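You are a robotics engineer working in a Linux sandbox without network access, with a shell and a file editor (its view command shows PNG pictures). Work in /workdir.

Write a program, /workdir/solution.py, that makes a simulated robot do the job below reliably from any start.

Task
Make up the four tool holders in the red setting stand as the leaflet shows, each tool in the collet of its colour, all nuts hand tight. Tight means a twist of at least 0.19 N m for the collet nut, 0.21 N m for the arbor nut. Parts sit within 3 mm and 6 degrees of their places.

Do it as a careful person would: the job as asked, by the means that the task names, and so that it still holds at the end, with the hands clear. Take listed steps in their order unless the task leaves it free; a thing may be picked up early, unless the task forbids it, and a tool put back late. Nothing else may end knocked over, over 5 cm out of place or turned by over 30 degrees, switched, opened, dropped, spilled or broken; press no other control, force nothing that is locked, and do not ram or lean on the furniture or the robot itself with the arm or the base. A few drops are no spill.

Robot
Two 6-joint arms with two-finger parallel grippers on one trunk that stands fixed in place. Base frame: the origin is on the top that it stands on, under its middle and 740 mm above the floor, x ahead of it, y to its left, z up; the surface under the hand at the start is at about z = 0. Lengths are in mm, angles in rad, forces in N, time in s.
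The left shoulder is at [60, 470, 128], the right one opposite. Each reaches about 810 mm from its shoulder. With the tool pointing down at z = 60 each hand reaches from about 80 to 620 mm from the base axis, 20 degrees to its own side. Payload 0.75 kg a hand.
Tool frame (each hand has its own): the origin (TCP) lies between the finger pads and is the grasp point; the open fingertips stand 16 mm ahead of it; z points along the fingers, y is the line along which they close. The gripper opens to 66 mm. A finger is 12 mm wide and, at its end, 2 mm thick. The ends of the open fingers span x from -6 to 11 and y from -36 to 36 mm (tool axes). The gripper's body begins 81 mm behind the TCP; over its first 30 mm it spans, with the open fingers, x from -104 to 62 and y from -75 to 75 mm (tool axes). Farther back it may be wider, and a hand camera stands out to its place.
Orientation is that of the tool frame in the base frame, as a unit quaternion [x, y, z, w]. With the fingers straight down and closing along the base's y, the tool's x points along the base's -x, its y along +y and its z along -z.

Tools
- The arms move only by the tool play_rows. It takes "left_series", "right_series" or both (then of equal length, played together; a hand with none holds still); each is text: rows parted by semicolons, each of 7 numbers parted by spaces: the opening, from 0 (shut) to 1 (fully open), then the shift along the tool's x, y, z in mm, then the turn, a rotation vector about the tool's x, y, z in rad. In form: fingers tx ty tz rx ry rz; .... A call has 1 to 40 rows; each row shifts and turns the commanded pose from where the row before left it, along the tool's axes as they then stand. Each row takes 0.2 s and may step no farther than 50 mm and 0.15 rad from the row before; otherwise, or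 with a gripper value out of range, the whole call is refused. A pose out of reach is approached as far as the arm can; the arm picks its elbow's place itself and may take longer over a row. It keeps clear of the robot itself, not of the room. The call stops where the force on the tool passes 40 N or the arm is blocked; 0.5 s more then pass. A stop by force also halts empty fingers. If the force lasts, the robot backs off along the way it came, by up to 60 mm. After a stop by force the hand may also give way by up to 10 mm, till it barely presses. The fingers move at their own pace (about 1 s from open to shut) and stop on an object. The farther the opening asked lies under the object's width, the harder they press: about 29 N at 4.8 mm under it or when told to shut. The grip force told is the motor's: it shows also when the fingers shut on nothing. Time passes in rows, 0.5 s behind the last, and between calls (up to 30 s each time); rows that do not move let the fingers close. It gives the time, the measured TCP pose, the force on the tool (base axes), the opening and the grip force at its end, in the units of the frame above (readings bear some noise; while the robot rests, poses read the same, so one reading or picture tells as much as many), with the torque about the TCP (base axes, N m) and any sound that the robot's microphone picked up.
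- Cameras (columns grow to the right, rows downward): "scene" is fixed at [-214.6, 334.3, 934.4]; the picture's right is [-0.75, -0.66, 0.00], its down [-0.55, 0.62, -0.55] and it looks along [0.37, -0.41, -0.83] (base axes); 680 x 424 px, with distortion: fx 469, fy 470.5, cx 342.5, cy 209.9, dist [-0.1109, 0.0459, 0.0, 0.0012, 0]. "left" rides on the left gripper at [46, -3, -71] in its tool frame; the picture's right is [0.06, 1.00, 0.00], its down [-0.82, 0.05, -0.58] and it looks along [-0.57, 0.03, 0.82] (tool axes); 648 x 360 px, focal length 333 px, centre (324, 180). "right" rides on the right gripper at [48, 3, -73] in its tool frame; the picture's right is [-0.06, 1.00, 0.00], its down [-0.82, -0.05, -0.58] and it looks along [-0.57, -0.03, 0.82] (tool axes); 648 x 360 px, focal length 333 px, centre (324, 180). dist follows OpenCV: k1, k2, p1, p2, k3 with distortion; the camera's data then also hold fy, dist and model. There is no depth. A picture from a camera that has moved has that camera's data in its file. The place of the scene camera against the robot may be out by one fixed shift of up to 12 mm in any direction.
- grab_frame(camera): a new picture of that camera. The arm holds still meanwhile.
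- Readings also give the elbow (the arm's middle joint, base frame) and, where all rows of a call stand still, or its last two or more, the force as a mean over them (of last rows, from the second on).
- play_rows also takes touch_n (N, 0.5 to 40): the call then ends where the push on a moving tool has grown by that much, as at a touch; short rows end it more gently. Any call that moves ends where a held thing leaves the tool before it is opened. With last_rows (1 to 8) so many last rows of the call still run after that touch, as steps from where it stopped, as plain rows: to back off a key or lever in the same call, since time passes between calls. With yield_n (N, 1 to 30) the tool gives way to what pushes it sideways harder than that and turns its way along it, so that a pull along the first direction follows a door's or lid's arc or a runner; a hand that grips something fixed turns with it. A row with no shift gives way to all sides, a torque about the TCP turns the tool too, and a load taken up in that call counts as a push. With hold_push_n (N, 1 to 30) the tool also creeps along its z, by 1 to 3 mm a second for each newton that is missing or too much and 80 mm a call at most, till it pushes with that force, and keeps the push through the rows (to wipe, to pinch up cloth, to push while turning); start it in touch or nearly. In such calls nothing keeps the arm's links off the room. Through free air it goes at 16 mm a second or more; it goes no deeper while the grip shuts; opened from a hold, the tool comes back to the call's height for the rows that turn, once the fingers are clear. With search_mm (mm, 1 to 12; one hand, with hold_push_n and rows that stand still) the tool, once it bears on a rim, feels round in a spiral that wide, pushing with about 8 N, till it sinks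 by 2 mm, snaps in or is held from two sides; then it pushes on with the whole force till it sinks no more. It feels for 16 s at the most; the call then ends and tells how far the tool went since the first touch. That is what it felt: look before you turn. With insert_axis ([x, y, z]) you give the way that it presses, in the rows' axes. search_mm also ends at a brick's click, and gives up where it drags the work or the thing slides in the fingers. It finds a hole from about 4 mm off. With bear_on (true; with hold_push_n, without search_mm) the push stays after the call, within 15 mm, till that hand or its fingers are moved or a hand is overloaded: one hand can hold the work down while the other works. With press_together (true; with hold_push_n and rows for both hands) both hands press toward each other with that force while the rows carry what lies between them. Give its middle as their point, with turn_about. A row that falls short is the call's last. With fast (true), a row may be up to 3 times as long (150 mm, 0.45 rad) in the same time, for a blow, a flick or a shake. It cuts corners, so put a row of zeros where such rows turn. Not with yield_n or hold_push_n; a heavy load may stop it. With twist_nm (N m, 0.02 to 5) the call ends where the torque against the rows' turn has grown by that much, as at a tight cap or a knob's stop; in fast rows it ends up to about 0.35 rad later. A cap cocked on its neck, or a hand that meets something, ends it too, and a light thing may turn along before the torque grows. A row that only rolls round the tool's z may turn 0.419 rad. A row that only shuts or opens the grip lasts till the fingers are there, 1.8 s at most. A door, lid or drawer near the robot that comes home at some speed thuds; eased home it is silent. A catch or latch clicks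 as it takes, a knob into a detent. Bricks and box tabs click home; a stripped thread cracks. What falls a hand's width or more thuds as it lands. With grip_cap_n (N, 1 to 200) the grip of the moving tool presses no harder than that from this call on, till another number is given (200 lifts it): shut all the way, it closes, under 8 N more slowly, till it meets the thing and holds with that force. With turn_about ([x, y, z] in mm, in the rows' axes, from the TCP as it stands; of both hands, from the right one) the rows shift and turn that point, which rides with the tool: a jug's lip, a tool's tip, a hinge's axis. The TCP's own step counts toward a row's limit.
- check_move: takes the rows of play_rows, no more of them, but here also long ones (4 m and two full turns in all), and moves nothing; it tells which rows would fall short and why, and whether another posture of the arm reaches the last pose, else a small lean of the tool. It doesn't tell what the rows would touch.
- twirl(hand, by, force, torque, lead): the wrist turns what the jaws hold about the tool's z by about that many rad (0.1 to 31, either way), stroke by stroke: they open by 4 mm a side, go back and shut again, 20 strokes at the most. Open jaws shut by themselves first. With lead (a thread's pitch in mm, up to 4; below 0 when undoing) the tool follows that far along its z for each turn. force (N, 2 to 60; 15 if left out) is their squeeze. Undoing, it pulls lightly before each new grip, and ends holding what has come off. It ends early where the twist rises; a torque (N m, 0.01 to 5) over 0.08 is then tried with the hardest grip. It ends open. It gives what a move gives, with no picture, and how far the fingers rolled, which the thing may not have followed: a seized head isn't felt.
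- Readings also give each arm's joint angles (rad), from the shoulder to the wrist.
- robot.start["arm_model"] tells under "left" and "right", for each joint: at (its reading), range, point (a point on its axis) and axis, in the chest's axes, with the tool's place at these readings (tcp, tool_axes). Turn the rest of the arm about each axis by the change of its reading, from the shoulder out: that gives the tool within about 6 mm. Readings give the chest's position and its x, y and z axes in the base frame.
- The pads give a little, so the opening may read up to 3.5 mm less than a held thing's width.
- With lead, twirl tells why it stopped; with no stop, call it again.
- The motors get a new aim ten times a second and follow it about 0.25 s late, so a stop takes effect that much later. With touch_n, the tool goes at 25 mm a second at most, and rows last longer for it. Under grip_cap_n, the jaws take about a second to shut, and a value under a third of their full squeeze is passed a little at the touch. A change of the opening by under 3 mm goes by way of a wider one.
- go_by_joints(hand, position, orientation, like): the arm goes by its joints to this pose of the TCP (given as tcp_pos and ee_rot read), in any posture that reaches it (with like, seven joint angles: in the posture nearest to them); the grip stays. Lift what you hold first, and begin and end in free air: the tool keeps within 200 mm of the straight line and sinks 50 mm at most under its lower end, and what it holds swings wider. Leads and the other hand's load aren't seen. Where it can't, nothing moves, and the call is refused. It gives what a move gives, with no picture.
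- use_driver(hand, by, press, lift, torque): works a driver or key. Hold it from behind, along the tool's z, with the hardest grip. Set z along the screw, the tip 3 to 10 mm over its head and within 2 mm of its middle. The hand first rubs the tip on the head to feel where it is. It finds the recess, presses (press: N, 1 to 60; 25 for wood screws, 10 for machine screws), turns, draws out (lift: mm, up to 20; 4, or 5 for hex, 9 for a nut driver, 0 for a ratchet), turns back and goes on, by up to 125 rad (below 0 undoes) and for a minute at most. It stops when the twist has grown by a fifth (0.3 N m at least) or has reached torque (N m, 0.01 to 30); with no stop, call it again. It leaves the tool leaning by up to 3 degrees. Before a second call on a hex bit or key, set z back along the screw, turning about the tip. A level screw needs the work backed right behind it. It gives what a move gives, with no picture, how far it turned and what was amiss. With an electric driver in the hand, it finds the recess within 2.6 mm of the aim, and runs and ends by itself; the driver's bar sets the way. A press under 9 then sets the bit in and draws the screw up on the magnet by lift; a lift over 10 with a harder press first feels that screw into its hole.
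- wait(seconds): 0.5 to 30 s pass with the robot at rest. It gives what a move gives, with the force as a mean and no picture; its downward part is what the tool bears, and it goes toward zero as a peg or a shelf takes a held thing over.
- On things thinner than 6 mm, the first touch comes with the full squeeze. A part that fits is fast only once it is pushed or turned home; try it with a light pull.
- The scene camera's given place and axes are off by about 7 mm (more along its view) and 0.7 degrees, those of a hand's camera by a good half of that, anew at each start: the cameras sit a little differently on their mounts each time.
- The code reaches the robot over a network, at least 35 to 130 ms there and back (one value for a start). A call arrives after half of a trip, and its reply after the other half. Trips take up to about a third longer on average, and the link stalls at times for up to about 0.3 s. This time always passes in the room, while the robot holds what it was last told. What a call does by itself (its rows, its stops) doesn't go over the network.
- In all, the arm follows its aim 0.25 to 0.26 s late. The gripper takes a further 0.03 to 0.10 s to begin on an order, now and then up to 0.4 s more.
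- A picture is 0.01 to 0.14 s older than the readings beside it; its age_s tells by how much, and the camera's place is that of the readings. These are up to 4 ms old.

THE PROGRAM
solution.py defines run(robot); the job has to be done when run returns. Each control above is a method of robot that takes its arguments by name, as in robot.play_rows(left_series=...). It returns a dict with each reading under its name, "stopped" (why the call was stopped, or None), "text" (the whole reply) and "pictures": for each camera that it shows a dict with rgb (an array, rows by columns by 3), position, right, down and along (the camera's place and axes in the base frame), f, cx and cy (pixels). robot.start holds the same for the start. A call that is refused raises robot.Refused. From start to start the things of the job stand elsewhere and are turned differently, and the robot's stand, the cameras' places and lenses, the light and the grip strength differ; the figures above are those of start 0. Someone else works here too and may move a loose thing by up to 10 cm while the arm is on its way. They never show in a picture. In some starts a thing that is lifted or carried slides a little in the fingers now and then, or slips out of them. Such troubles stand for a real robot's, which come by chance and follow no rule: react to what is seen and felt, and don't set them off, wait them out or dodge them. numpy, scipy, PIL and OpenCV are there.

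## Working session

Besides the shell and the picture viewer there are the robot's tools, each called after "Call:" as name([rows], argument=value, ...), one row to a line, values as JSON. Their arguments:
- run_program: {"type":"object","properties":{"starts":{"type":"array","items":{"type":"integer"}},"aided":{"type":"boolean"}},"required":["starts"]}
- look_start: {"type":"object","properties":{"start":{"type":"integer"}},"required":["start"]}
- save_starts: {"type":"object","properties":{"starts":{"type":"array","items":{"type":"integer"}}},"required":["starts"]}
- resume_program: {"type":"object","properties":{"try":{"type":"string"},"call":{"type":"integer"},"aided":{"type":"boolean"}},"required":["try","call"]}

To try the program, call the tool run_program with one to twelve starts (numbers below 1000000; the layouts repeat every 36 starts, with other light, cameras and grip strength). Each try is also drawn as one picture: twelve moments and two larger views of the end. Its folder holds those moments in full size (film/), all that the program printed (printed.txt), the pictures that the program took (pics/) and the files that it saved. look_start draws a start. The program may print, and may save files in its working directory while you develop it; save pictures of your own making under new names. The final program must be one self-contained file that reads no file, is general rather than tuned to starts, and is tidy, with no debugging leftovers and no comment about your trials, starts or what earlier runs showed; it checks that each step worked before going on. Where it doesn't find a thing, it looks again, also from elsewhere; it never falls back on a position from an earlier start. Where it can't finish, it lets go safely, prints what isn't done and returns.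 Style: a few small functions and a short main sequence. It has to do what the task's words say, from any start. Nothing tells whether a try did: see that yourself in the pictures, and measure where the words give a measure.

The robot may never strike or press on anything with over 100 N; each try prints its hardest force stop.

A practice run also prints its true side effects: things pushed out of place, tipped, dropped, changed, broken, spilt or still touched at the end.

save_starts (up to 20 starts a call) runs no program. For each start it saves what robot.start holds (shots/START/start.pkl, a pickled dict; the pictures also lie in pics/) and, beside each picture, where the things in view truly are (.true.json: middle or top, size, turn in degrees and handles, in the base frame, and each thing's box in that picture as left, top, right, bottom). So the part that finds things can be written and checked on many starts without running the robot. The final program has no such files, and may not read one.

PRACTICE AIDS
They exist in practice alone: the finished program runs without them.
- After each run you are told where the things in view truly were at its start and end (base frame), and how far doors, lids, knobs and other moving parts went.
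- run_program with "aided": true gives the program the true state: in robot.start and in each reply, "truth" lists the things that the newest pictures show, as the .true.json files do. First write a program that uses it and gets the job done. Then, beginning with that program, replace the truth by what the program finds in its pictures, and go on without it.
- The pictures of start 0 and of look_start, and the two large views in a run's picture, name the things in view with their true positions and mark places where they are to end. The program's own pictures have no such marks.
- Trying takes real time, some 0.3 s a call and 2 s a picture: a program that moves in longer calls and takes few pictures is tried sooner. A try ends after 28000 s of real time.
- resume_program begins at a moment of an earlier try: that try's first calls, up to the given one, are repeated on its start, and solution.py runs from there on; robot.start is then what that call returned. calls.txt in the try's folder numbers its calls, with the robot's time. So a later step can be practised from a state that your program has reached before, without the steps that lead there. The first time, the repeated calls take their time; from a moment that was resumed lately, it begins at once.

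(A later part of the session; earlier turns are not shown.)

```bash
cd /workdir && cat src/f_cell.py src/g_find.py
```

```text
# ---------------------------------------------------------------- the work cell

PARKED = np.array([0.0, -0.55, 1.45, 0.0, 1.75, 0.0])
TRUNK = disc(0, 0, 55, 900)


class Cell:
    """What is known of the table: the fixtures, the parts and the room that is not known to be free."""

    def __init__(self, robot):
        self.arms = [Arm(robot, "left"), Arm(robot, "right")]
        self.stations = {arm: view_stations(arm) for arm in self.arms}
        self.stand, self.board, self.sightings = None, None, []
        self.pots = [Thing("pot", POT, None) for _ in range(4)]
        self.rack_pots, self.sockets, self.slabs, self.things = [], [], [], []
        self.surveyed, self.last_seen, self.searches = False, {}, dict.fromkeys(KINDS, 0)
        self.vain_tries = []
        self.chance = np.random.default_rng(0)

    def set_stand(self, pose):
        self.stand = pose
        for number, pot in enumerate(self.pots):
            pot.pose = None if pose is None else pose @ shift([0, (1.5 - number) * POT_PITCH, 0])

    def around(self, without=()):
        """All solids whose place is known."""
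        solids = self.pots + self.rack_pots + self.sockets + self.things
        return [thing for thing in solids if thing.pose is not None and thing not in without]

    def column(self, point, without=()):
        """The upright solids that stand over or under a point."""
        return [thing for thing in self.around(without) if thing.axis[Z] > 0.95 and length((place(thing.pose) - point)[:2]) < 12]

    def berths(self, name):
        """Places at which a part may stand in or on something. A holder may also hang between two pots of the rack."""
        berths = [place(pot.pose) + (SEATED[name] + KEY_HEIGHT * (name in HOLDERS)) * UP for pot in self.pots]
        if name in HOLDERS:
            berths += [place(a.pose + b.pose) / 2 + RACK_POT.top * UP for a, b in combinations_with_replacement(self.rack_pots, 2)]
        return berths + [place(hole.pose) for hole in self.sockets if name in CUTTERS]

    def loose(self, names):
        return [thing for thing in self.things if thing.name in names and not thing.fitted and thing.pose is not None]

    def missing(self, name):
        return KINDS[name].count - sum(thing.name == name for thing in self.things)

    def on_board(self, points):
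        if self.board is None:
            return np.zeros(len(points), bool)
        return (np.abs(carried(inverse(self.board), points)[:, :2]) < BOARD_SIZE / 2).all(1)

    def support(self, point):
        return BOARD_TOP * self.on_board(point[None])[0]

    def forget(self, thing, point):
        """Notes that a part is no longer where it was, but likely near a point."""
        self.things.remove(thing)
        self.last_seen[thing.name], self.searches[thing.name] = point, 0

    def tries_at(self, thing):
        """How often it was tried in vain to take a part from where this one is."""
        return sum(length(point - thing.centre) < 25 for point in self.vain_tries)

    def unseen(self):
        """Points on top of the room that something unknown may take up."""
        points = grid(span(-100, 800, 4), span(-800, 800, 4), [170])
        if self.surveyed:
            points[:, Z] = max([40] + [kind.solid.top + 10 for kind in KINDS.values() if self.missing(kind.name)])
        else:
            points[points[:, X] > 450, Z] = 290
        return points

    def heights(self, without=(), cautious=False, floor=-np.inf):
        shoulders = [disc(*place(arm.base)[:2], radius, height) for arm in self.arms for radius, height in ((105, 90), (88, 170))]
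        points = [TRUNK, *shoulders, *self.slabs] + ([self.unseen()] if cautious else [])
        return shared_heights(np.vstack(points + [thing.skin() for thing in self.around(without)]).tobytes(), floor)

    def parked(self, arm):
        return np.abs(arm.joints - PARKED)[:3].max() < 0.25

    def park(self, arm):
        if not self.parked(arm):
            travel(arm, self.heights(cautious=True), np.r_[PARKED[:5], np.clip(arm.joints[5], -1.5, 1.5)])

    def move(self, arm, joints, pace=1.0):
        """Takes an arm to the joints, once the other one is parked."""
        self.park(self.arms[arm is self.arms[0]])
        travel(arm, self.heights(cautious=True), joints, pace)

    def look_from(self, arm, joints):
        self.move(arm, joints)
        return arm.look()


def view_stations(arm):
    """A spread of joints at which the arm's camera looks down on the table."""
    rng = np.random.default_rng(1)
    count = 30000
    eye = rng.uniform([0, -150, 240], [560, 750, 480], (count, 3)) * [1, arm.sign, 1]
    along = unit(np.c_[rng.normal(0, 0.5, (count, 2)), -np.ones(count)])
    joints = arm.solve(pointing(eye, along) @ spin(Z, rng.uniform(-np.pi, np.pi, count)) @ inverse(arm.mount))
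    return joints[(np.abs(joints[:, 3]) < 1.3) & (np.abs(joints[:, 0]) < 1.7)][:2500]


def coverage(arm, joints, points, border=25):
    """For each of the joints, which points the camera would show, and from how far."""
    seen = carried(inverse(arm.tool_at(joints) @ arm.mount), points)
    free = cv2.erode(arm.lens.between_fingers(arm.mount, arm.gap).astype(np.uint8), np.ones((border, border), np.uint8))
    return lookup(free, arm.lens.project(seen)) > 0, length(seen)


def free_stations(cell, arm):
    stations = cell.stations[arm]
    return stations[arm_clearance(arm, cell.heights(cautious=True), stations, OPEN) >= 25]


def effort(arm, joints):
    """Rough time that the arm needs to get to the joints."""
    return (np.abs(joints - arm.joints) * [2, 1.5, 1.5, 1.4, 1.4, 1.4]).max(-1)


def viewpoints(cell, arm, thing, elevation):
    """Joints from which an arm's camera shows a thing well, near to some elevation, and the cost of each."""
    reach, rise, bearing, roll = grid([130, 170, 230], np.radians([30, 45, 60, 80]), circle(16), circle(8)).T
    toward = -np.c_[np.cos(rise) * np.cos(bearing), np.cos(rise) * np.sin(bearing), np.sin(rise)]
    cameras = pointing(thing.centre - (reach + thing.solid.bound)[:, None] * toward, toward) @ spin(Z, roll) @ spin(X, -0.3)
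    joints = arm.solve(cameras @ inverse(arm.mount), 0.05)
    cost = reach / 40 + 4 * np.abs(rise - elevation) + 3 * np.abs(toward @ thing.axis) * (abs(thing.axis[Z]) < 0.7) + np.abs(joints[:, 3])
    reached = np.isfinite(cost)
    joints, cost, points = joints[reached], cost[reached], thing.skin()[::len(thing.solid.skin) // 40]
    if len(joints):
        heights = cell.heights([thing, *cell.column(place(thing.pose))])
        hidden = np.array([heights.hides(eye, points + 3 * UP) for eye in place(cameras[reached])])
        cost += 12 * np.mean(hidden | ~coverage(arm, joints, points)[0], axis=1) + arm.shunned(joints)
        cost += np.where(arm_clearance(arm, cell.heights(cautious=True), joints, OPEN) < 25, np.inf, 0)
    return joints[np.isfinite(cost)], cost[np.isfinite(cost)]


def look_at(cell, arms, thing, elevation, earlier=()):
    """A good view of a thing by the best placed of some arms, from another side than the earlier views."""
    options = []
    for arm in arms:
        joints, cost = viewpoints(cell, arm, thing, elevation)
        bearings = unit(place(arm.tool_at(joints) @ arm.mount) - thing.centre)
        cost += 1.5 * length(joints - arm.joints) + sum(20 * np.maximum(bearings @ unit(view.eye - thing.centre) - 0.6, 0) for view in earlier)
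        options += [(cost.min(), arm, joints[cost.argmin()])] if len(cost) else []
    if not options:
        raise Trouble("no camera can get to the %s" % thing.name)
    _, arm, joints = min(options, key=lambda option: option[0])
    arm.opening = OPEN
    return cell.look_from(arm, joints)


# ---------------------------------------------------------------- calibration on the stand

def guess_stand(view):
    """The pose of the stand that best explains the red in a view, and how well it does (0 to 1)."""
    red = view.mask("red")
    solid = np.minimum.reduce([cv2.blur(view.plan(red * view.free, height), (19, 19)) for height in (35, 55, 80)])
    options = grid(span(150, 450, 4), span(-350, 350, 4), np.radians(span(-24, 24, 3)))
    pots = options[:, None, :2] + POT_PITCH * np.arange(-1.5, 2)[:, None] * np.c_[-np.sin(options[:, 2]), np.cos(options[:, 2])][:, None]
    values = solid[plan_cells(pots)]
    score = (values.mean(1) + values.min(1)) / 2
    x, y, yaw = options[score.argmax()]
    return shift([x, y, 0]) @ spin(Z, yaw), score.max()


def aligned_to_red(view, stand, pots, most=70):
    """The stand's pose, swung about the camera till its outline covers the red in the picture."""
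    expected = np.zeros((HEIGHT + 2 * most, WIDTH + 2 * most), np.float32)
    for pot in pots:
        cv2.fillConvexPoly(expected, cv2.convexHull((view.project(pot.skin()[::7]) + most).astype(np.int32)), 1)
    match = cv2.matchTemplate(expected, (2 * view.mask("red") - 1) * view.free, cv2.TM_CCORR)
    down, right = (most - np.array(np.unravel_index(match.argmax(), match.shape))) / view.arm.lens.focal
    return view.pose @ spin(Y, right) @ spin(X, -down) @ inverse(view.pose) @ stand


def sight_stand(cell, view, guess):
    """Measures the stand from the camera and, if that worked, corrects the calibration with it."""
    pots = [pot.at(guess @ inverse(cell.stand) @ pot.pose) for pot in cell.pots]
    start = aligned_to_red(view, guess, pots)
    pots = [pot.at(start @ inverse(guess) @ pot.pose) for pot in pots]
    pose, information, share = fit_edges([view], pots, [], start, doubt_of(0.08, 25), (14, 9, 6, 4, 2.5, 2))
    if share < 0.45:
        return False
    cell.sightings.append((view.arm, view.reading, inverse(view.pose) @ pose, np.linalg.inv(information + 1e-4 * np.eye(6))))
    adjust_calibration(cell)
    return True


def adjust_calibration(cell):
    """Fits both arms' errors and the stand's place to all sightings."""
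    usual = np.tile(np.r_[[0.035] * 6, [0.007] * 3, [6.0] * 3, [1.0] * 3], 2)
    groups = []
    for arm in cell.arms:
        own = [sighting[1:] for sighting in cell.sightings if sighting[0] is arm]
        if own:
            readings, seen, doubts = map(np.array, zip(*own))
            ahead = arm.tool_at(readings + arm.offsets) @ arm.mount @ seen
            nudges = [to_twist(inverse(ahead) @ arm.tool_at(readings + arm.offsets + nudge) @ arm.mount @ seen) for nudge in 0.0007 * np.eye(6)]
            doubts = doubts + np.einsum("kni,knj->nij", nudges, nudges) + doubt_of(0.0005, 0.15)
            groups.append((arm, readings, inverse(seen), np.linalg.inv(np.linalg.cholesky(doubts))))

    def misfit(values):
        for number, arm in enumerate(cell.arms):
            arm.set_errors(values[15 * number:15 * number + 15])
        cell.set_stand(shift([*values[30:32], 0]) @ spin(Z, values[32]))
        misses = [values[:30] / usual]
        for arm, readings, unseen, whiten in groups:
            twists = to_twist(unseen @ inverse(arm.tool_at(readings + arm.offsets) @ arm.mount) @ cell.stand)
            miss = np.einsum("nij,nj->ni", whiten, twists)
            misses.append((miss / (1 + (miss ** 2).sum(1, keepdims=True) / 50) ** 0.35).ravel())
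        return np.concatenate(misses)

    start = np.r_[cell.arms[0].errors, cell.arms[1].errors, place(cell.stand)[:2], np.arctan2(cell.stand[1, 0], cell.stand[0, 0])]
    misfit(least_squares(misfit, start, x_scale=np.r_[usual, 20, 20, 0.05], max_nfev=40, ftol=1e-5).x)


def first_sight(cell, arm):
    """Finds the stand with an arm that is not calibrated yet."""
    stations, guess, known = free_stations(cell, arm), cell.stand, cell.stand
    for _ in range(10):
        if guess is None:
            wanted = grid([230, 300, 370], span(-330, 330, 30), [50])
        else:
            wanted = carried(guess, grid([-50, 50], span(-180, 180, 30), [15, 85]))
        shown, distance = coverage(arm, stations, wanted)
        steep = place(arm.tool_at(stations) @ arm.mount)[:, 2:] / distance
        best = np.argmax((shown * steep).mean(1) - distance.mean(1) / 1000 - effort(arm, stations) / 100)
        view = cell.look_from(arm, stations[best])
        stations = stations[length(stations - stations[best]) > 0.6]
        arm.lens.balance([view])
        guess, score = guess_stand(view)
        cell.set_stand(guess if known is None else known)
        if score > 0.45 and sight_stand(cell, view, guess):
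            return view
        cell.set_stand(known)
        guess = guess if score > 0.3 and known is None else known
    raise Trouble("the %s camera does not find the stand" % arm.side)


def calibrate(cell, arm, count=10):
    """Looks at the stand from postures that differ as much as possible. Returns the views."""
    views = [first_sight(cell, arm)]
    stations, tried = free_stations(cell, arm), [arm.joints]
    while len(views) < count:
        if len(tried) > 2 * count:
            raise Trouble("the %s arm cannot be calibrated" % arm.side)
        shown, distance = coverage(arm, stations, np.vstack([pot.skin()[::300] for pot in cell.pots]))
        novelty = np.min([length((stations - joints) * [2, 1.5, 1.5, 1, 1.2, 0.5]) for joints in tried], axis=0)
        worth = np.minimum(novelty, 0.5 * len(views) + 0.3) * np.minimum(shown.mean(1), 0.8) ** 2 / distance.mean(1)
        tried.append(stations[np.argmax(worth / (1 + effort(arm, stations) / 15))])
        with suppress(Trouble):
            view = cell.look_from(arm, tried[-1])
            if sight_stand(cell, view, cell.stand):
                views.append(view)
    arm.lens.balance(views)
    return views


# ---------------------------------------------------------------- survey

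TABLE_MIDDLE, TABLE_REACH = np.array([340, -40]), np.array([380, 780])
TABLE_POINTS = grid(span(0, 700, 35), span(-780, 660, 35), [20])


def well_seen(arm, joints, points, farthest=520):
    """For each of the joints, which points the camera shows from near enough and from above."""
    shown, distance = coverage(arm, joints, points, 41)
    height = place(arm.tool_at(joints) @ arm.mount)[:, 2:] - points[:, Z]
    return shown & (distance < farthest) & (height > 0.62 * distance)


def sweep(cell, arm, points, worth, least, farthest=520):
    """Yields views of the points, the most rewarding first, while any promises more than the least worth."""
    arm.opening, stations = OPEN, cell.chance.permutation(free_stations(cell, arm))[:700]
    seen = well_seen(arm, stations, points, farthest)
    while True:
        heights, gains = cell.heights(), seen @ worth / (1 + effort(arm, stations) / 12)
        best = np.argsort(-gains)[:25]
        clear = [seen[k] & ~heights.hides(place(arm.tool_at(stations[k]) @ arm.mount), points) for k in best]
        choice = np.argmax([gains[k] * (c @ worth) / (seen[k] @ worth + 1e-9) for k, c in zip(best, clear)])
        if clear[choice] @ worth < least:
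            return
        worth[clear[choice]] *= 0.15
        seen[best[choice]] = False
        with suppress(Trouble):
            yield cell.look_from(arm, stations[best[choice]])


# ---------------------------------------------------------------- finding the fixtures

BOARD_TOP = 24.0
BOARD_SIZE = np.array([260.0, 244.0])
TOOL_HOLES = np.array([[108.0, y, 8] for y in (-72, 0, 72)])
LEAFLET_LEAN, LEAFLET_WIDTH, LEAFLET_HEIGHT = np.radians(30), 420.0, 268.0


def slab(pose, low, high, top):
    return carried(pose, grid(span(low[X], high[X], 3), span(low[Y], high[Y], 3), [top]))


def printed_points(views):
    """Places of the small features that several views share beyond the stand."""
    sift, features, points = cv2.SIFT_create(600), [], [np.zeros((0, 3))]
    for view in views:
        beyond = view.on_level(np.dstack(np.indices((HEIGHT, WIDTH))[::-1]), 0)[..., X] > 420
        keys, looks = sift.detectAndCompute(cv2.cvtColor(view.rgb, cv2.COLOR_RGB2GRAY), (beyond & view.free).astype(np.uint8))
        if len(keys) < 20:
            continue
        rays, looks = view.rays(np.array([key.pt for key in keys])), unit(looks)
        for eye, other_rays, other_looks in features:
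            alike = looks @ other_looks.T
            match = alike.argmax(1)
            mutual = (alike.argmax(0)[match] == np.arange(len(match))) & (alike.max(1) > 0.85)
            own, other = rays[mutual], other_rays[match[mutual]]
            normal = np.cross(own, other)
            reach = (np.cross(eye - view.eye, other) * normal).sum(1) / (length(normal) ** 2 + 1e-12)
            meet = (np.abs(unit(normal) @ (eye - view.eye)) < 2) & (length(normal) > 0.15) & (reach > 50)
            points.append((view.eye + reach[:, None] * own)[meet])
        features.append((view.eye, rays, looks))
    return np.vstack(points)


def find_leaflet(views):
    """Points on top of the leaflet and its prop, or None."""
    points = printed_points(views)
    points = points[(np.abs(points - [580, 0, 145]) < [220, 650, 130]).all(1)]
    on_sheet, best = points[:0], None
    for yaw in np.radians(span(-30, 30, 0.5)):
        turned = carried(spin(Z, -yaw), points)
        foot = turned[:, X] - np.tan(LEAFLET_LEAN) * turned[:, Z]
        line = np.convolve(np.bincount(np.clip(foot, 0, 999).astype(int), minlength=9), np.ones(5), "same").argmax()
        if np.sum(np.abs(foot - line) < 3) > len(on_sheet):
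            on_sheet, best = turned[np.abs(foot - line) < 3], spin(Z, yaw) @ shift([line, 0, 0])
    if len(on_sheet) < 40:
        return None
    across = np.sort(on_sheet[:, Y])
    first = np.argmax(np.searchsorted(across, across + LEAFLET_WIDTH - 20) - np.arange(len(across)))
    across = across[(across >= across[first]) & (across < across[first] + LEAFLET_WIDTH - 20)]
    cover = grid(span(-4, 230, 3), span(across[-2] - LEAFLET_WIDTH + 5, across[1] + LEAFLET_WIDTH - 5, 3), [0])
    cover[:, Z] = np.clip((cover[:, X] + 4) / np.tan(LEAFLET_LEAN), 6, LEAFLET_HEIGHT)
    return carried(best, cover)


def consensus(views, images, height):
    """The mean of the views' images on a level, steep and near views counting most, and the weight behind it."""
    rows, columns = np.ogrid[:PLAN_SHAPE[0], :PLAN_SHAPE[1]]
    total, weights = 0, 1e-6
    for view, image in zip(views, images):
        below, drop = (view.eye[:2] - PLAN_CORNER) / PLAN_CELL, (view.eye[Z] - height) / PLAN_CELL
        weight = (drop ** 2 / ((rows - below[X]) ** 2 + (columns - below[Y]) ** 2 + drop ** 2)).astype(np.float32) ** 3
        total = total + view.plan(image * view.free, height) * weight
        weights = weights + view.plan(view.free, height) * weight
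    return (total / weights).astype(np.float32), weights


def find_board(views):
    """The pose of the wooden board, or None."""
    wood, weight = consensus(views, (view.mask("wood") for view in views), BOARD_TOP)
    gain = ((wood - 0.35) * (weight > 0.02)).astype(np.float32)
    best, best_score = None, 0.2 * BOARD_SIZE.prod() / PLAN_CELL ** 2
    for yaw in np.radians(span(-44, 44, 1)):
        outline = carried(spin(Z, yaw), np.array([[-1, -1, 0], [1, -1, 0], [1, 1, 0], [-1, 1, 0]]) * np.r_[BOARD_SIZE / 2, 0])
        shape = cv2.fillConvexPoly(np.zeros((181, 181), np.float32), np.round(outline[:, [Y, X]] / PLAN_CELL + 90).astype(np.int32), 1)
        score = cv2.filter2D(gain, -1, shape, borderType=cv2.BORDER_CONSTANT) * BOARD_SIZE.prod() / PLAN_CELL ** 2 / shape.sum()
        if score.max() > best_score:
            best, best_score = shift(plan_points(score == score.max(), 0)[0]) @ spin(Z, yaw), score.max()
    return best


def find_rack(views):
    """The pose of the rack of white pots, or None."""
    bright, weight = consensus(views, (np.minimum(view.hsv(view.rgb)[..., 2], 1.15) * view.mask("white") for view in views), RACK_POT.top)
    radius = np.hypot(*np.ogrid[-20:21, -20:21]) * PLAN_CELL
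    bands = [((radius > low) & (radius < high)).astype(np.float32) for low, high in ((10, 15), (19, 25), (29, 35))]
    inner, rim, outer = (cv2.filter2D(bright, -1, band / band.sum()) for band in bands)
    rims = (rim - np.maximum(inner, outer)) * (weight > 0.05)
    places = plan_points((rims > 0.1) & (rims == cv2.dilate(rims, np.ones((3, 3)))), 0)
    corners = grid([0, RACK_PITCH], [0, RACK_PITCH], [0])
    poses = (shift(places)[:, None] @ spin(Z, circle(240))).reshape(-1, 4, 4)
    scores = np.sort(rims[plan_cells(carried(poses, corners))], 1)[:, 1:].mean(1)
    return poses[scores.argmax()] @ shift([RACK_PITCH / 2, RACK_PITCH / 2, 0]) if np.any(scores > 0.12) else None
```

```bash
cd /workdir && cat src/d_arm.py src/e_room.py
```

```text
# ---------------------------------------------------------------- arms

UPPER_ARM, FOREARM, HAND = np.array([59.55, 0, 300.0]), 300.0, 199.9
ELBOW_SET = np.arctan2(UPPER_ARM[X], UPPER_ARM[Z])
# The joints stay in these ranges, clear of their stops, a straight elbow and a straight wrist.
JOINT_LOW = np.array([-2.2, -1.6, 0.42, -2.9, 0.2, -2.95])
JOINT_HIGH = np.array([2.2, 1.17, 2.9, 2.9, 2.14, 2.95])
# By friction each joint trails its command by so much, and by a share of its sag on top.
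FRICTION, LOAD_FRICTION = np.array([0.004, 0.002, 0.007, 0.002, 0.002, 0.004]), np.array([0, 0.62, 0.15, 0, 0, 0])
STIFFNESS = np.array([43.0, 265.0, 227.0, 40.0, 37.0, 20.0])   # N m for each rad
OPEN = 66.0


def link_poses(joints):
    """Poses of the forearm and of the tool in the shoulder's frame."""
    q = np.moveaxis(joints, -1, 0)
    forearm = spin(Z, q[0]) @ spin(Y, q[1]) @ shift(UPPER_ARM) @ spin(Y, q[2])
    return forearm, forearm @ shift(FOREARM * UP) @ spin(Z, q[3]) @ spin(Y, q[4]) @ spin(Z, q[5]) @ shift(HAND * UP)


def joints_for(tool):
    """Joints for tool poses in the shoulder's frame; NaN where the wrist is out of reach."""
    wrist = place(tool) - HAND * tool[..., :3, Z]
    out, upper = length(wrist[..., :2]), length(UPPER_ARM)
    cosine = (length(wrist) ** 2 - upper ** 2 - FOREARM ** 2) / (2 * upper * FOREARM)
    bend = np.arccos(np.where((np.abs(cosine) < 1) & (out > 90), cosine, np.nan))
    waist = np.arctan2(wrist[..., Y], wrist[..., X])
    lean = np.arctan2(out, wrist[..., Z]) - np.arctan2(FOREARM * np.sin(bend), upper + FOREARM * np.cos(bend))
    m = spin(Y, -lean - bend) @ spin(Z, -waist) @ tool
    return np.stack([waist, lean - ELBOW_SET, bend + ELBOW_SET, np.arctan2(m[..., 1, 2], m[..., 0, 2]),
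                     np.arccos(np.clip(m[..., 2, 2], -1, 1)), np.arctan2(m[..., 2, 1], -m[..., 2, 0])], -1)


def sag(joints):
    """How far gravity pulls the joints beyond their commands."""
    q = np.moveaxis(joints, -1, 0)
    upper, fore = np.sin(q[1] + ELBOW_SET), np.sin(q[1] + q[2])
    pitch = np.cos(q[1] + q[2]) * np.cos(q[3]) * np.sin(q[4]) + fore * np.cos(q[4])
    return np.stack([0 * fore, 0.010 * upper + 0.009 * fore + 0.003 * pitch, 0.012 * fore + 0.004 * pitch,
                     0 * fore, 0.006 * pitch, 0 * fore], -1)


def sag_by_load(joints, middle):
    """How far each newton of a load at a point of the tool's frame pulls the joints."""
    nudged = joints[..., None, :] + 0.001 * np.eye(7, 6)
    height = carried(link_poses(nudged)[1], middle[None])[..., 0, Z]
    return (height[..., 6:] - height[..., :6]) / STIFFNESS


def straight(start, end, step=12.0):
    """Poses from one to another along a line, the first left out."""
    twist = to_twist(inverse(start) @ end)
    count = int(max(length(twist[3:]) / step, length(twist[:3]) / 0.148)) + 1
    return start @ from_twist(np.linspace(0, 1, count + 1)[1:, None] * twist)


class Arm:
    """One arm with its gripper and camera. Poses and joints are the true ones, as far as the calibration knows them."""

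    def __init__(self, robot, side):
        self.robot, self.side = robot, side
        self.sign = 1 if side == "left" else -1
        self.built_shoulder = np.add(robot.start["arm_model"][side]["point"][1], robot.start["chest position"])
        self.read(robot.start)
        picture = robot.start["pictures"][side]
        camera = shift(picture["position"])
        camera[:3, :3] = Rotation.from_matrix(np.transpose([picture["right"], picture["down"], picture["along"]])).as_matrix()
        self.built_mount = inverse(self.told) @ camera
        self.lens = Lens(picture)
        self.set_errors(np.zeros(15))
        self.opening = OPEN
        self.held, self.in_hand, self.grip = None, None, None
        self.mishaps = np.zeros((0, 6))
        self.forget_command()

    def set_errors(self, errors):
        """Takes the joints' offsets (6), the twist of the camera on its mount (6) and the shoulder's shift (3)."""
        self.errors, self.offsets = errors, errors[:6]
        self.mount = self.built_mount @ from_twist(errors[6:12])
        self.base = shift(self.built_shoulder + errors[12:])

    def read(self, reply):
        self.angles = reply[self.side + "_joint angles"]
        self.reading = np.delete(self.angles, 2) * [-self.sign, 1, 1, -self.sign, 1, -self.sign]
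        self.told = shift(reply[self.side + "_tcp_pos"])
        self.told[:3, :3] = Rotation.from_quat(reply[self.side + "_ee_rot"]).as_matrix()
        self.gap, self.torque = reply[self.side + "_finger_gap"], np.array(reply[self.side + "_ft_torque"])
        return reply

    def sag(self, joints):
        if self.held is None:
            return sag(joints)
        return sag(joints) + WEIGHTS.get(self.held.name, 0.5) * sag_by_load(joints, self.held.at(self.in_hand).centre)

    def friction(self, joints):
        return FRICTION + LOAD_FRICTION * np.abs(self.sag(joints))

    def take(self, thing, in_hand):
        """Notes what the hand holds from now on, if anything."""
        before = self.sag(self.reading)
        self.held, self.in_hand = thing, in_hand
        self.bias = self.bias + before - self.sag(self.reading)

    def forget_command(self):
        """After a stop or a push the robot's command is about the one that holds the arm where it is."""
        self.command_known, self.bias = False, -self.sag(self.reading)
        self.command = self.reading + self.bias

    def renew_command(self):
        """Gives the robot a known command that holds the arm where it is. This needs free air around the hand."""
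        command = self.reading - self.sag(self.reading)
        goal = self.told @ inverse(link_poses(self.reading)[1]) @ link_poses(command)[1]
        with suppress(self.robot.Refused):
            self.read(self.robot.go_by_joints(hand=self.side, position=place(goal).tolist(), like=list(self.angles),
                                              orientation=Rotation.from_matrix(goal[:3, :3]).as_quat().tolist()))
            self.command, self.command_known, self.bias = command, True, -self.sag(self.reading)

    def holds(self):
        """Whether the fingers are shut on something as wide as their grip expects."""
        return self.opening == 0 and self.grip.width - 5.5 < self.gap < self.grip.width + 3

    @property
    def load(self):
        """The held part, where it is now."""
        return self.held.at(self.tool @ self.in_hand)

    @property
    def joints(self):
        return self.reading + self.offsets

    @property
    def tool(self):
        return self.tool_at(self.joints)

    def tool_at(self, joints):
        return self.base @ link_poses(joints)[1]

    def solve(self, tool, margin=0.0):
        """Joints for tool poses; NaN where they cannot be reached with a margin."""
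        joints = joints_for(inverse(self.base) @ tool)
        reading = joints - self.offsets
        return np.where(((reading > JOINT_LOW + margin) & (reading < JOINT_HIGH - margin)).all(-1)[..., None], joints, np.nan)

    def row(self, step=np.zeros(6)):
        return " ".join(f"{value:.5f}" for value in (self.opening / OPEN, *step[3:], *step[:3]))

    def rows(self, poses):
        return [self.row(step) for step in to_twist(inverse(poses[:-1]) @ poses[1:])]

    def commanded_poses(self, commands):
        """Poses that lead through commanded joints in steps that are small enough for a row."""
        poses = [link_poses(self.command)[1]]
        for pose in link_poses(commands)[1]:
            poses.extend(straight(poses[-1], pose, 49.0))
        return np.array(poses)

    def allowed(self, poses):
        """Whether the robot finds the way through commanded poses in reach and clear of its own body."""
        rows = self.rows(poses[np.unique(np.linspace(0, len(poses) - 1, 41).astype(int))])
        try:
            return "every row is in reach" in self.robot.check_move(**{self.side + "_series": ";".join(rows)})["text"]
        except self.robot.Refused:
            return False

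    def play(self, rows, **options):
        for first in range(0, len(rows), 40):
            try:
                reply = self.read(self.robot.play_rows(**{self.side + "_series": ";".join(rows[first:first + 40])}, **options))
            except self.robot.Refused as refusal:
                self.forget_command()
                raise Trouble("a move of the %s arm was refused" % self.side) from refusal
            if reply["stopped"]:
                break
        if reply["stopped"] or "hold_push_n" in options:
            self.forget_command()
        return reply

    def commands_for(self, path):
        """Commands that take the arm through joints, leading each joint by its friction."""
        path = np.vstack([self.joints, path]) - self.offsets
        leads = [np.clip((self.command - self.reading - self.bias) / self.friction(self.reading), -1, 1)]
        for step in np.diff(path, axis=0):
            leads.append(np.where(np.abs(step) > 0.001, np.sign(step), leads[-1]))
        return (path + self.bias + self.sag(self.reading) - self.sag(path) + leads * self.friction(path))[1:], leads[-1]

    def follow(self, path, free=True):
        """Moves through joints and tells whether it got there. In free air the joints' pull is learned anew."""
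        start, (commands, lead) = self.reading, self.commands_for(path)
        poses = self.commanded_poses(commands)
        if not self.allowed(poses) or self.play(self.rows(poses))["stopped"]:
            self.mishaps = np.vstack([self.mishaps, path[-1]])
            return False
        self.command = commands[-1]
        self.bias = self.bias + self.sag(start) - self.sag(self.reading)
        lag, friction = self.command - self.reading, self.friction(self.reading)
        if free:
            moved = ((self.reading - start) * lead > 0.002) | (np.abs(self.reading - start) > 0.03)
            self.bias = np.clip(np.where(moved, (self.bias + lag - lead * friction) / 2, self.bias), lag - friction, lag + friction)
        return np.abs(lag).max() < 0.25

    def shunned(self, joints):
        """A cost for postures near those at which something went wrong."""
        return 8 * np.exp(-(length(joints[:, None] - self.mishaps) / 0.3) ** 2).sum(1)

    def look(self):
        picture = self.robot.grab_frame(camera=self.side)["pictures"][self.side]
        return View(self, np.ascontiguousarray(picture["rgb"]), self.reading, self.gap)

    def roll(self, angle, step=0.4, **options):
        """Turns the tool about its own axis. Tells whether it was stopped."""
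        count = int(abs(angle) / step) + 1
        self.command = self.command + angle * np.eye(6)[5]
        return bool(self.play([self.row(np.r_[0, 0, angle / count, 0, 0, 0])] * count, **options)["stopped"])

    def set_opening(self, opening):
        self.opening = float(np.clip(opening, 0, OPEN))
        self.play([self.row()])

    def release(self, opening):
        """Opens the fingers, once the arm neither presses nor pulls."""
        poses = self.commanded_poses((self.reading + self.bias)[None])
        self.command = self.reading + self.bias
        self.play(self.rows(poses))
        self.set_opening(opening)


# ---------------------------------------------------------------- free space and travel

def box(low, high, step=15):
    """Points on the faces of a box."""
    points = grid(*[span(a, b, step) for a, b in zip(low, high)])
    return points[((points == low) | (points == high)).any(1)]


HAND_POINTS = np.vstack([box((-24, -75, -100), (24, 75, -80), 17),      # rail
                         box((36, -18, -92), (62, 18, -68), 18),        # camera
                         box((-118, -27, -134), (-45, 27, -98), 19),    # bracket
                         [(45 * np.cos(a), 45 * np.sin(a), z) for a in circle(8) for z in (-140, -180, -220)]])
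FINGER_POINTS = np.array([(x, y, z) for z in (16, 8, 0, -10, -22, -35, -48, -60, -72) for wide in [min(1, (16 - z) / 64)]
                          for x in span(-3 - 23 * wide, 9 + 17 * wide, 14) for y in span(0, 3 + 22 * wide, 14)])


def finger_points(opening):
    finger = FINGER_POINTS + [0, opening / 2, 0]
    return np.vstack([finger, finger * [1, -1, 1]])


FOREARM_POINTS = np.array([(40 * np.cos(a), 40 * np.sin(a), z) for a in circle(6) for z in span(100, 300, 50)])


class Heights:
    """How high the table and all that stands on it rise, widened by several margins. None is kept from a given floor."""
    CELL, CORNER, SHAPE = 2.5, np.array([-300.0, -1000.0]), (500, 800)
    MARGINS = np.array([0, 2.5, 5, 10, 15, 25])

    def __init__(self, points, floor=-np.inf):
        top = np.zeros(self.SHAPE, np.float32)
        np.maximum.at(top, self.cells(points), points[:, Z].astype(np.float32))
        top = cv2.morphologyEx(top, cv2.MORPH_CLOSE, np.ones((3, 3), np.uint8))
        ground = np.minimum(top, floor)
        top[top <= floor] = -99
        layers = [top]
        for more in np.diff(self.MARGINS):
            size = 2 * int(more / self.CELL) + 1
            layers.append(cv2.dilate(layers[-1], cv2.getStructuringElement(cv2.MORPH_ELLIPSE, (size, size))) + np.float32(more))
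        self.layers = np.maximum(np.dstack(layers), ground[..., None])

    def cells(self, points):
        index = np.clip(np.round((points[..., :2] - self.CORNER) / self.CELL), 0, np.array(self.SHAPE) - 1).astype(int)
        return index[..., 0], index[..., 1]

    def top(self, points):
        return self.layers[(*self.cells(points), 0)]

    def clearance(self, points):
        """The widest margin that each set of points keeps; below zero where it touches."""
        kept = (points[..., 2:] > self.layers[self.cells(points)]).all(-2).sum(-1)
        return np.r_[-2.5, self.MARGINS][kept]

    def hides(self, eye, points):
        """Whether something stands between the eye and each point."""
        line = points[..., None, :] + np.linspace(0.04, 0.8, 20)[:, None] * (eye - points)[..., None, :]
        return (line[..., Z] < self.top(line)).any(-1)


@lru_cache(maxsize=3)
def shared_heights(packed_points, floor):
    return Heights(np.frombuffer(packed_points).reshape(-1, 3), floor)


def disc(x, y, radius, height):
    points = grid(span(-radius, radius, 4), span(-radius, radius, 4), [height])
    return points[length(points[:, :2]) <= radius] + [x, y, 0]


def body_points(arm, joints):
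    forearm, tool = link_poses(joints)
    return np.concatenate([carried(arm.base @ tool, HAND_POINTS), carried(arm.base @ forearm, FOREARM_POINTS)], 1)


def arm_clearance(arm, heights, joints, opening, load=np.zeros((0, 3))):
    """Clearance of the forearm, the hand and the points of a load (in the tool's frame) at each of the joints."""
    ahead = np.vstack([finger_points(opening), load])
    return np.concatenate([np.minimum(heights.clearance(body_points(arm, part)), heights.clearance(carried(arm.tool_at(part), ahead)))
                           for part in np.array_split(joints, len(joints) // 200 + 1)])


def foot_gap(arm, joints):
    """How far the commanded hand stays out of the zone that the robot keeps free around the arm's own foot."""
    points = carried(link_poses(joints - arm.offsets - sag(joints))[1], grid([0], [-41, 41], [-66, -33]))
    return np.hypot(np.maximum(length(points[..., :2]) - 80, 0), np.maximum(points[..., Z] + 52, 0)).min(-1) - 56


def joint_line(corners, step=0.04):
    return np.vstack([corners[:1]] + [np.linspace(a, b, int(np.abs(b - a).max() / step) + 2)[1:] for a, b in zip(corners, corners[1:])])


def paced(path, pace):
    """The joints of a path that lie a row apart; a pace of 1 is the full speed."""
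    poses = link_poses(path)[1]
    steps = to_twist(inverse(poses[:-1]) @ poses[1:])
    effort = np.r_[0, np.cumsum(np.maximum(length(steps[:, :3]) / 0.13, length(steps[:, 3:]) / 43) + 1e-9)]
    marks = np.linspace(0, effort[-1], int(effort[-1] / pace) + 2)[1:]
    return np.transpose([np.interp(marks, effort, column) for column in path.T])


def raised(arm, joints, rise):
    """The same wrist, drawn up and in."""
    tool = arm.tool_at(joints)
    inward = unit((place(arm.base) - place(tool)) * [1, 1, 0])
    options = arm.solve(shift(rise * UP + np.arange(0, 200, 15)[:, None] * inward) @ tool)
    options = options[options[:, 2] > min(0.8, joints[2])]
    return options[0] if len(options) else joints


def ways(arm, goal):
    """Yields ways to the joints as lists of corners: first the direct ones, then some roundabout ones."""
    start, rng = arm.joints, np.random.default_rng(len(arm.mishaps))
    yield [start, goal]
    for rise in (40, 90, 160):
        first, last = raised(arm, start, rise), raised(arm, goal, rise)
        yield [start, first, last, goal]
        yield [start, first, raised(arm, (first + last) / 2, rise), last, goal]
        yield [start, first, *[np.r_[joints[0], -0.5, 1.5, joints[3:]] for joints in (first, last)], last, goal]
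    for _ in range(40):
        first, last = (raised(arm, joints, rng.uniform(20, 160)) for joints in (start, goal))
        middle = first + rng.uniform() * (last - first) + rng.normal([0, -0.3, -0.2, 0, 0, 0], [0.3, 0.3, 0.3, 0.4, 0.4, 0.4])
        yield [start, first, np.clip(middle, JOINT_LOW + [0.1, 0.1, 0.35, 0.1, 0.1, 0.1], JOINT_HIGH - 0.1), last, goal]


def routes(arm, heights, goal):
    """Yields paths to the joints that keep clear of everything: those with room to spare, then the tight ones."""
    load = np.zeros((0, 3)) if arm.held is None else carried(arm.in_hand, arm.held.solid.skin[::15])
    tight = []
    for corners in ways(arm, goal):
        path = joint_line(np.array(corners))
        kept = arm_clearance(arm, heights, path, max(arm.gap, arm.opening), load)
        tool = place(arm.tool_at(path))
        away = length(tool - tool[0]), length(tool - tool[-1])
        wanted = np.minimum(25, np.minimum(kept[0] + away[0] / 5, kept[-1] + away[1] / 5))
        shortfall = np.maximum(wanted - 5 - kept, 0).sum()
        if shortfall == 0:
            yield path
        elif not np.any((kept < 0) & (wanted > 15)):
            tight.append((shortfall + 30 * np.sum(kept < 0) + len(path) / 5, path))
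    yield from (path for _, path in sorted(tight, key=lambda entry: entry[0])[:5])


def travel(arm, heights, goal, pace=1.0):
    if not arm.command_known:
        arm.renew_command()
    arm.bias = -arm.sag(arm.reading)
    for path in routes(arm, heights, goal):
        path = paced(path, pace)
        if arm.allowed(arm.commanded_poses(arm.commands_for(path)[0])):
            if arm.follow(path):
                return
            raise Trouble("the %s arm was stopped on its way" % arm.side)
    arm.mishaps = np.vstack([arm.mishaps, goal])
    raise Trouble("there is no free way for the %s arm" % arm.side)


def glide(arm, goal, step=15.0, free=True):
    """Moves the tool along a line."""
    path = arm.solve(straight(arm.tool, goal, step))
    if np.isnan(path).any() or np.abs(np.diff(np.vstack([arm.joints, path]), axis=0)).max() > 0.8:
        arm.mishaps = np.vstack([arm.mishaps, arm.joints])
        raise Trouble("the %s arm cannot reach" % arm.side)
    if not arm.follow(path, free):
        raise Trouble("the %s hand was stopped" % arm.side)


def settle(arm, goal, tolerance=1.0, point=np.zeros(3), step=15.0):
    """Brings the tool to a pose in free air, correcting till a point of its frame is in place.

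    Height counts half. Returns how far off the point stays.
    """
    misses = []
    for _ in range(8):
        glide(arm, goal, step)
        misses.append(carried(arm.tool, point[None])[0] - carried(goal, point[None])[0])
        blocked = len(misses) > 2 and length(misses[-1]) > 4 and length(np.ptp(misses[-3:], axis=0)) < 2
        if blocked or length(misses[-1] * [1, 1, 0.5]) < tolerance:
            break
    dbg("settle", len(misses), misses[-1])
    return length(misses[-1] * [1, 1, 0.5])


def descend(arm):
    """Lowers the hand till it, or what it holds, rests on something."""
    for _ in range(30):
        height = arm.tool[Z, 3]
        glide(arm, shift(-12 * UP) @ arm.tool, 6, free=False)
        if arm.tool[Z, 3] > height - 4:
            return
```

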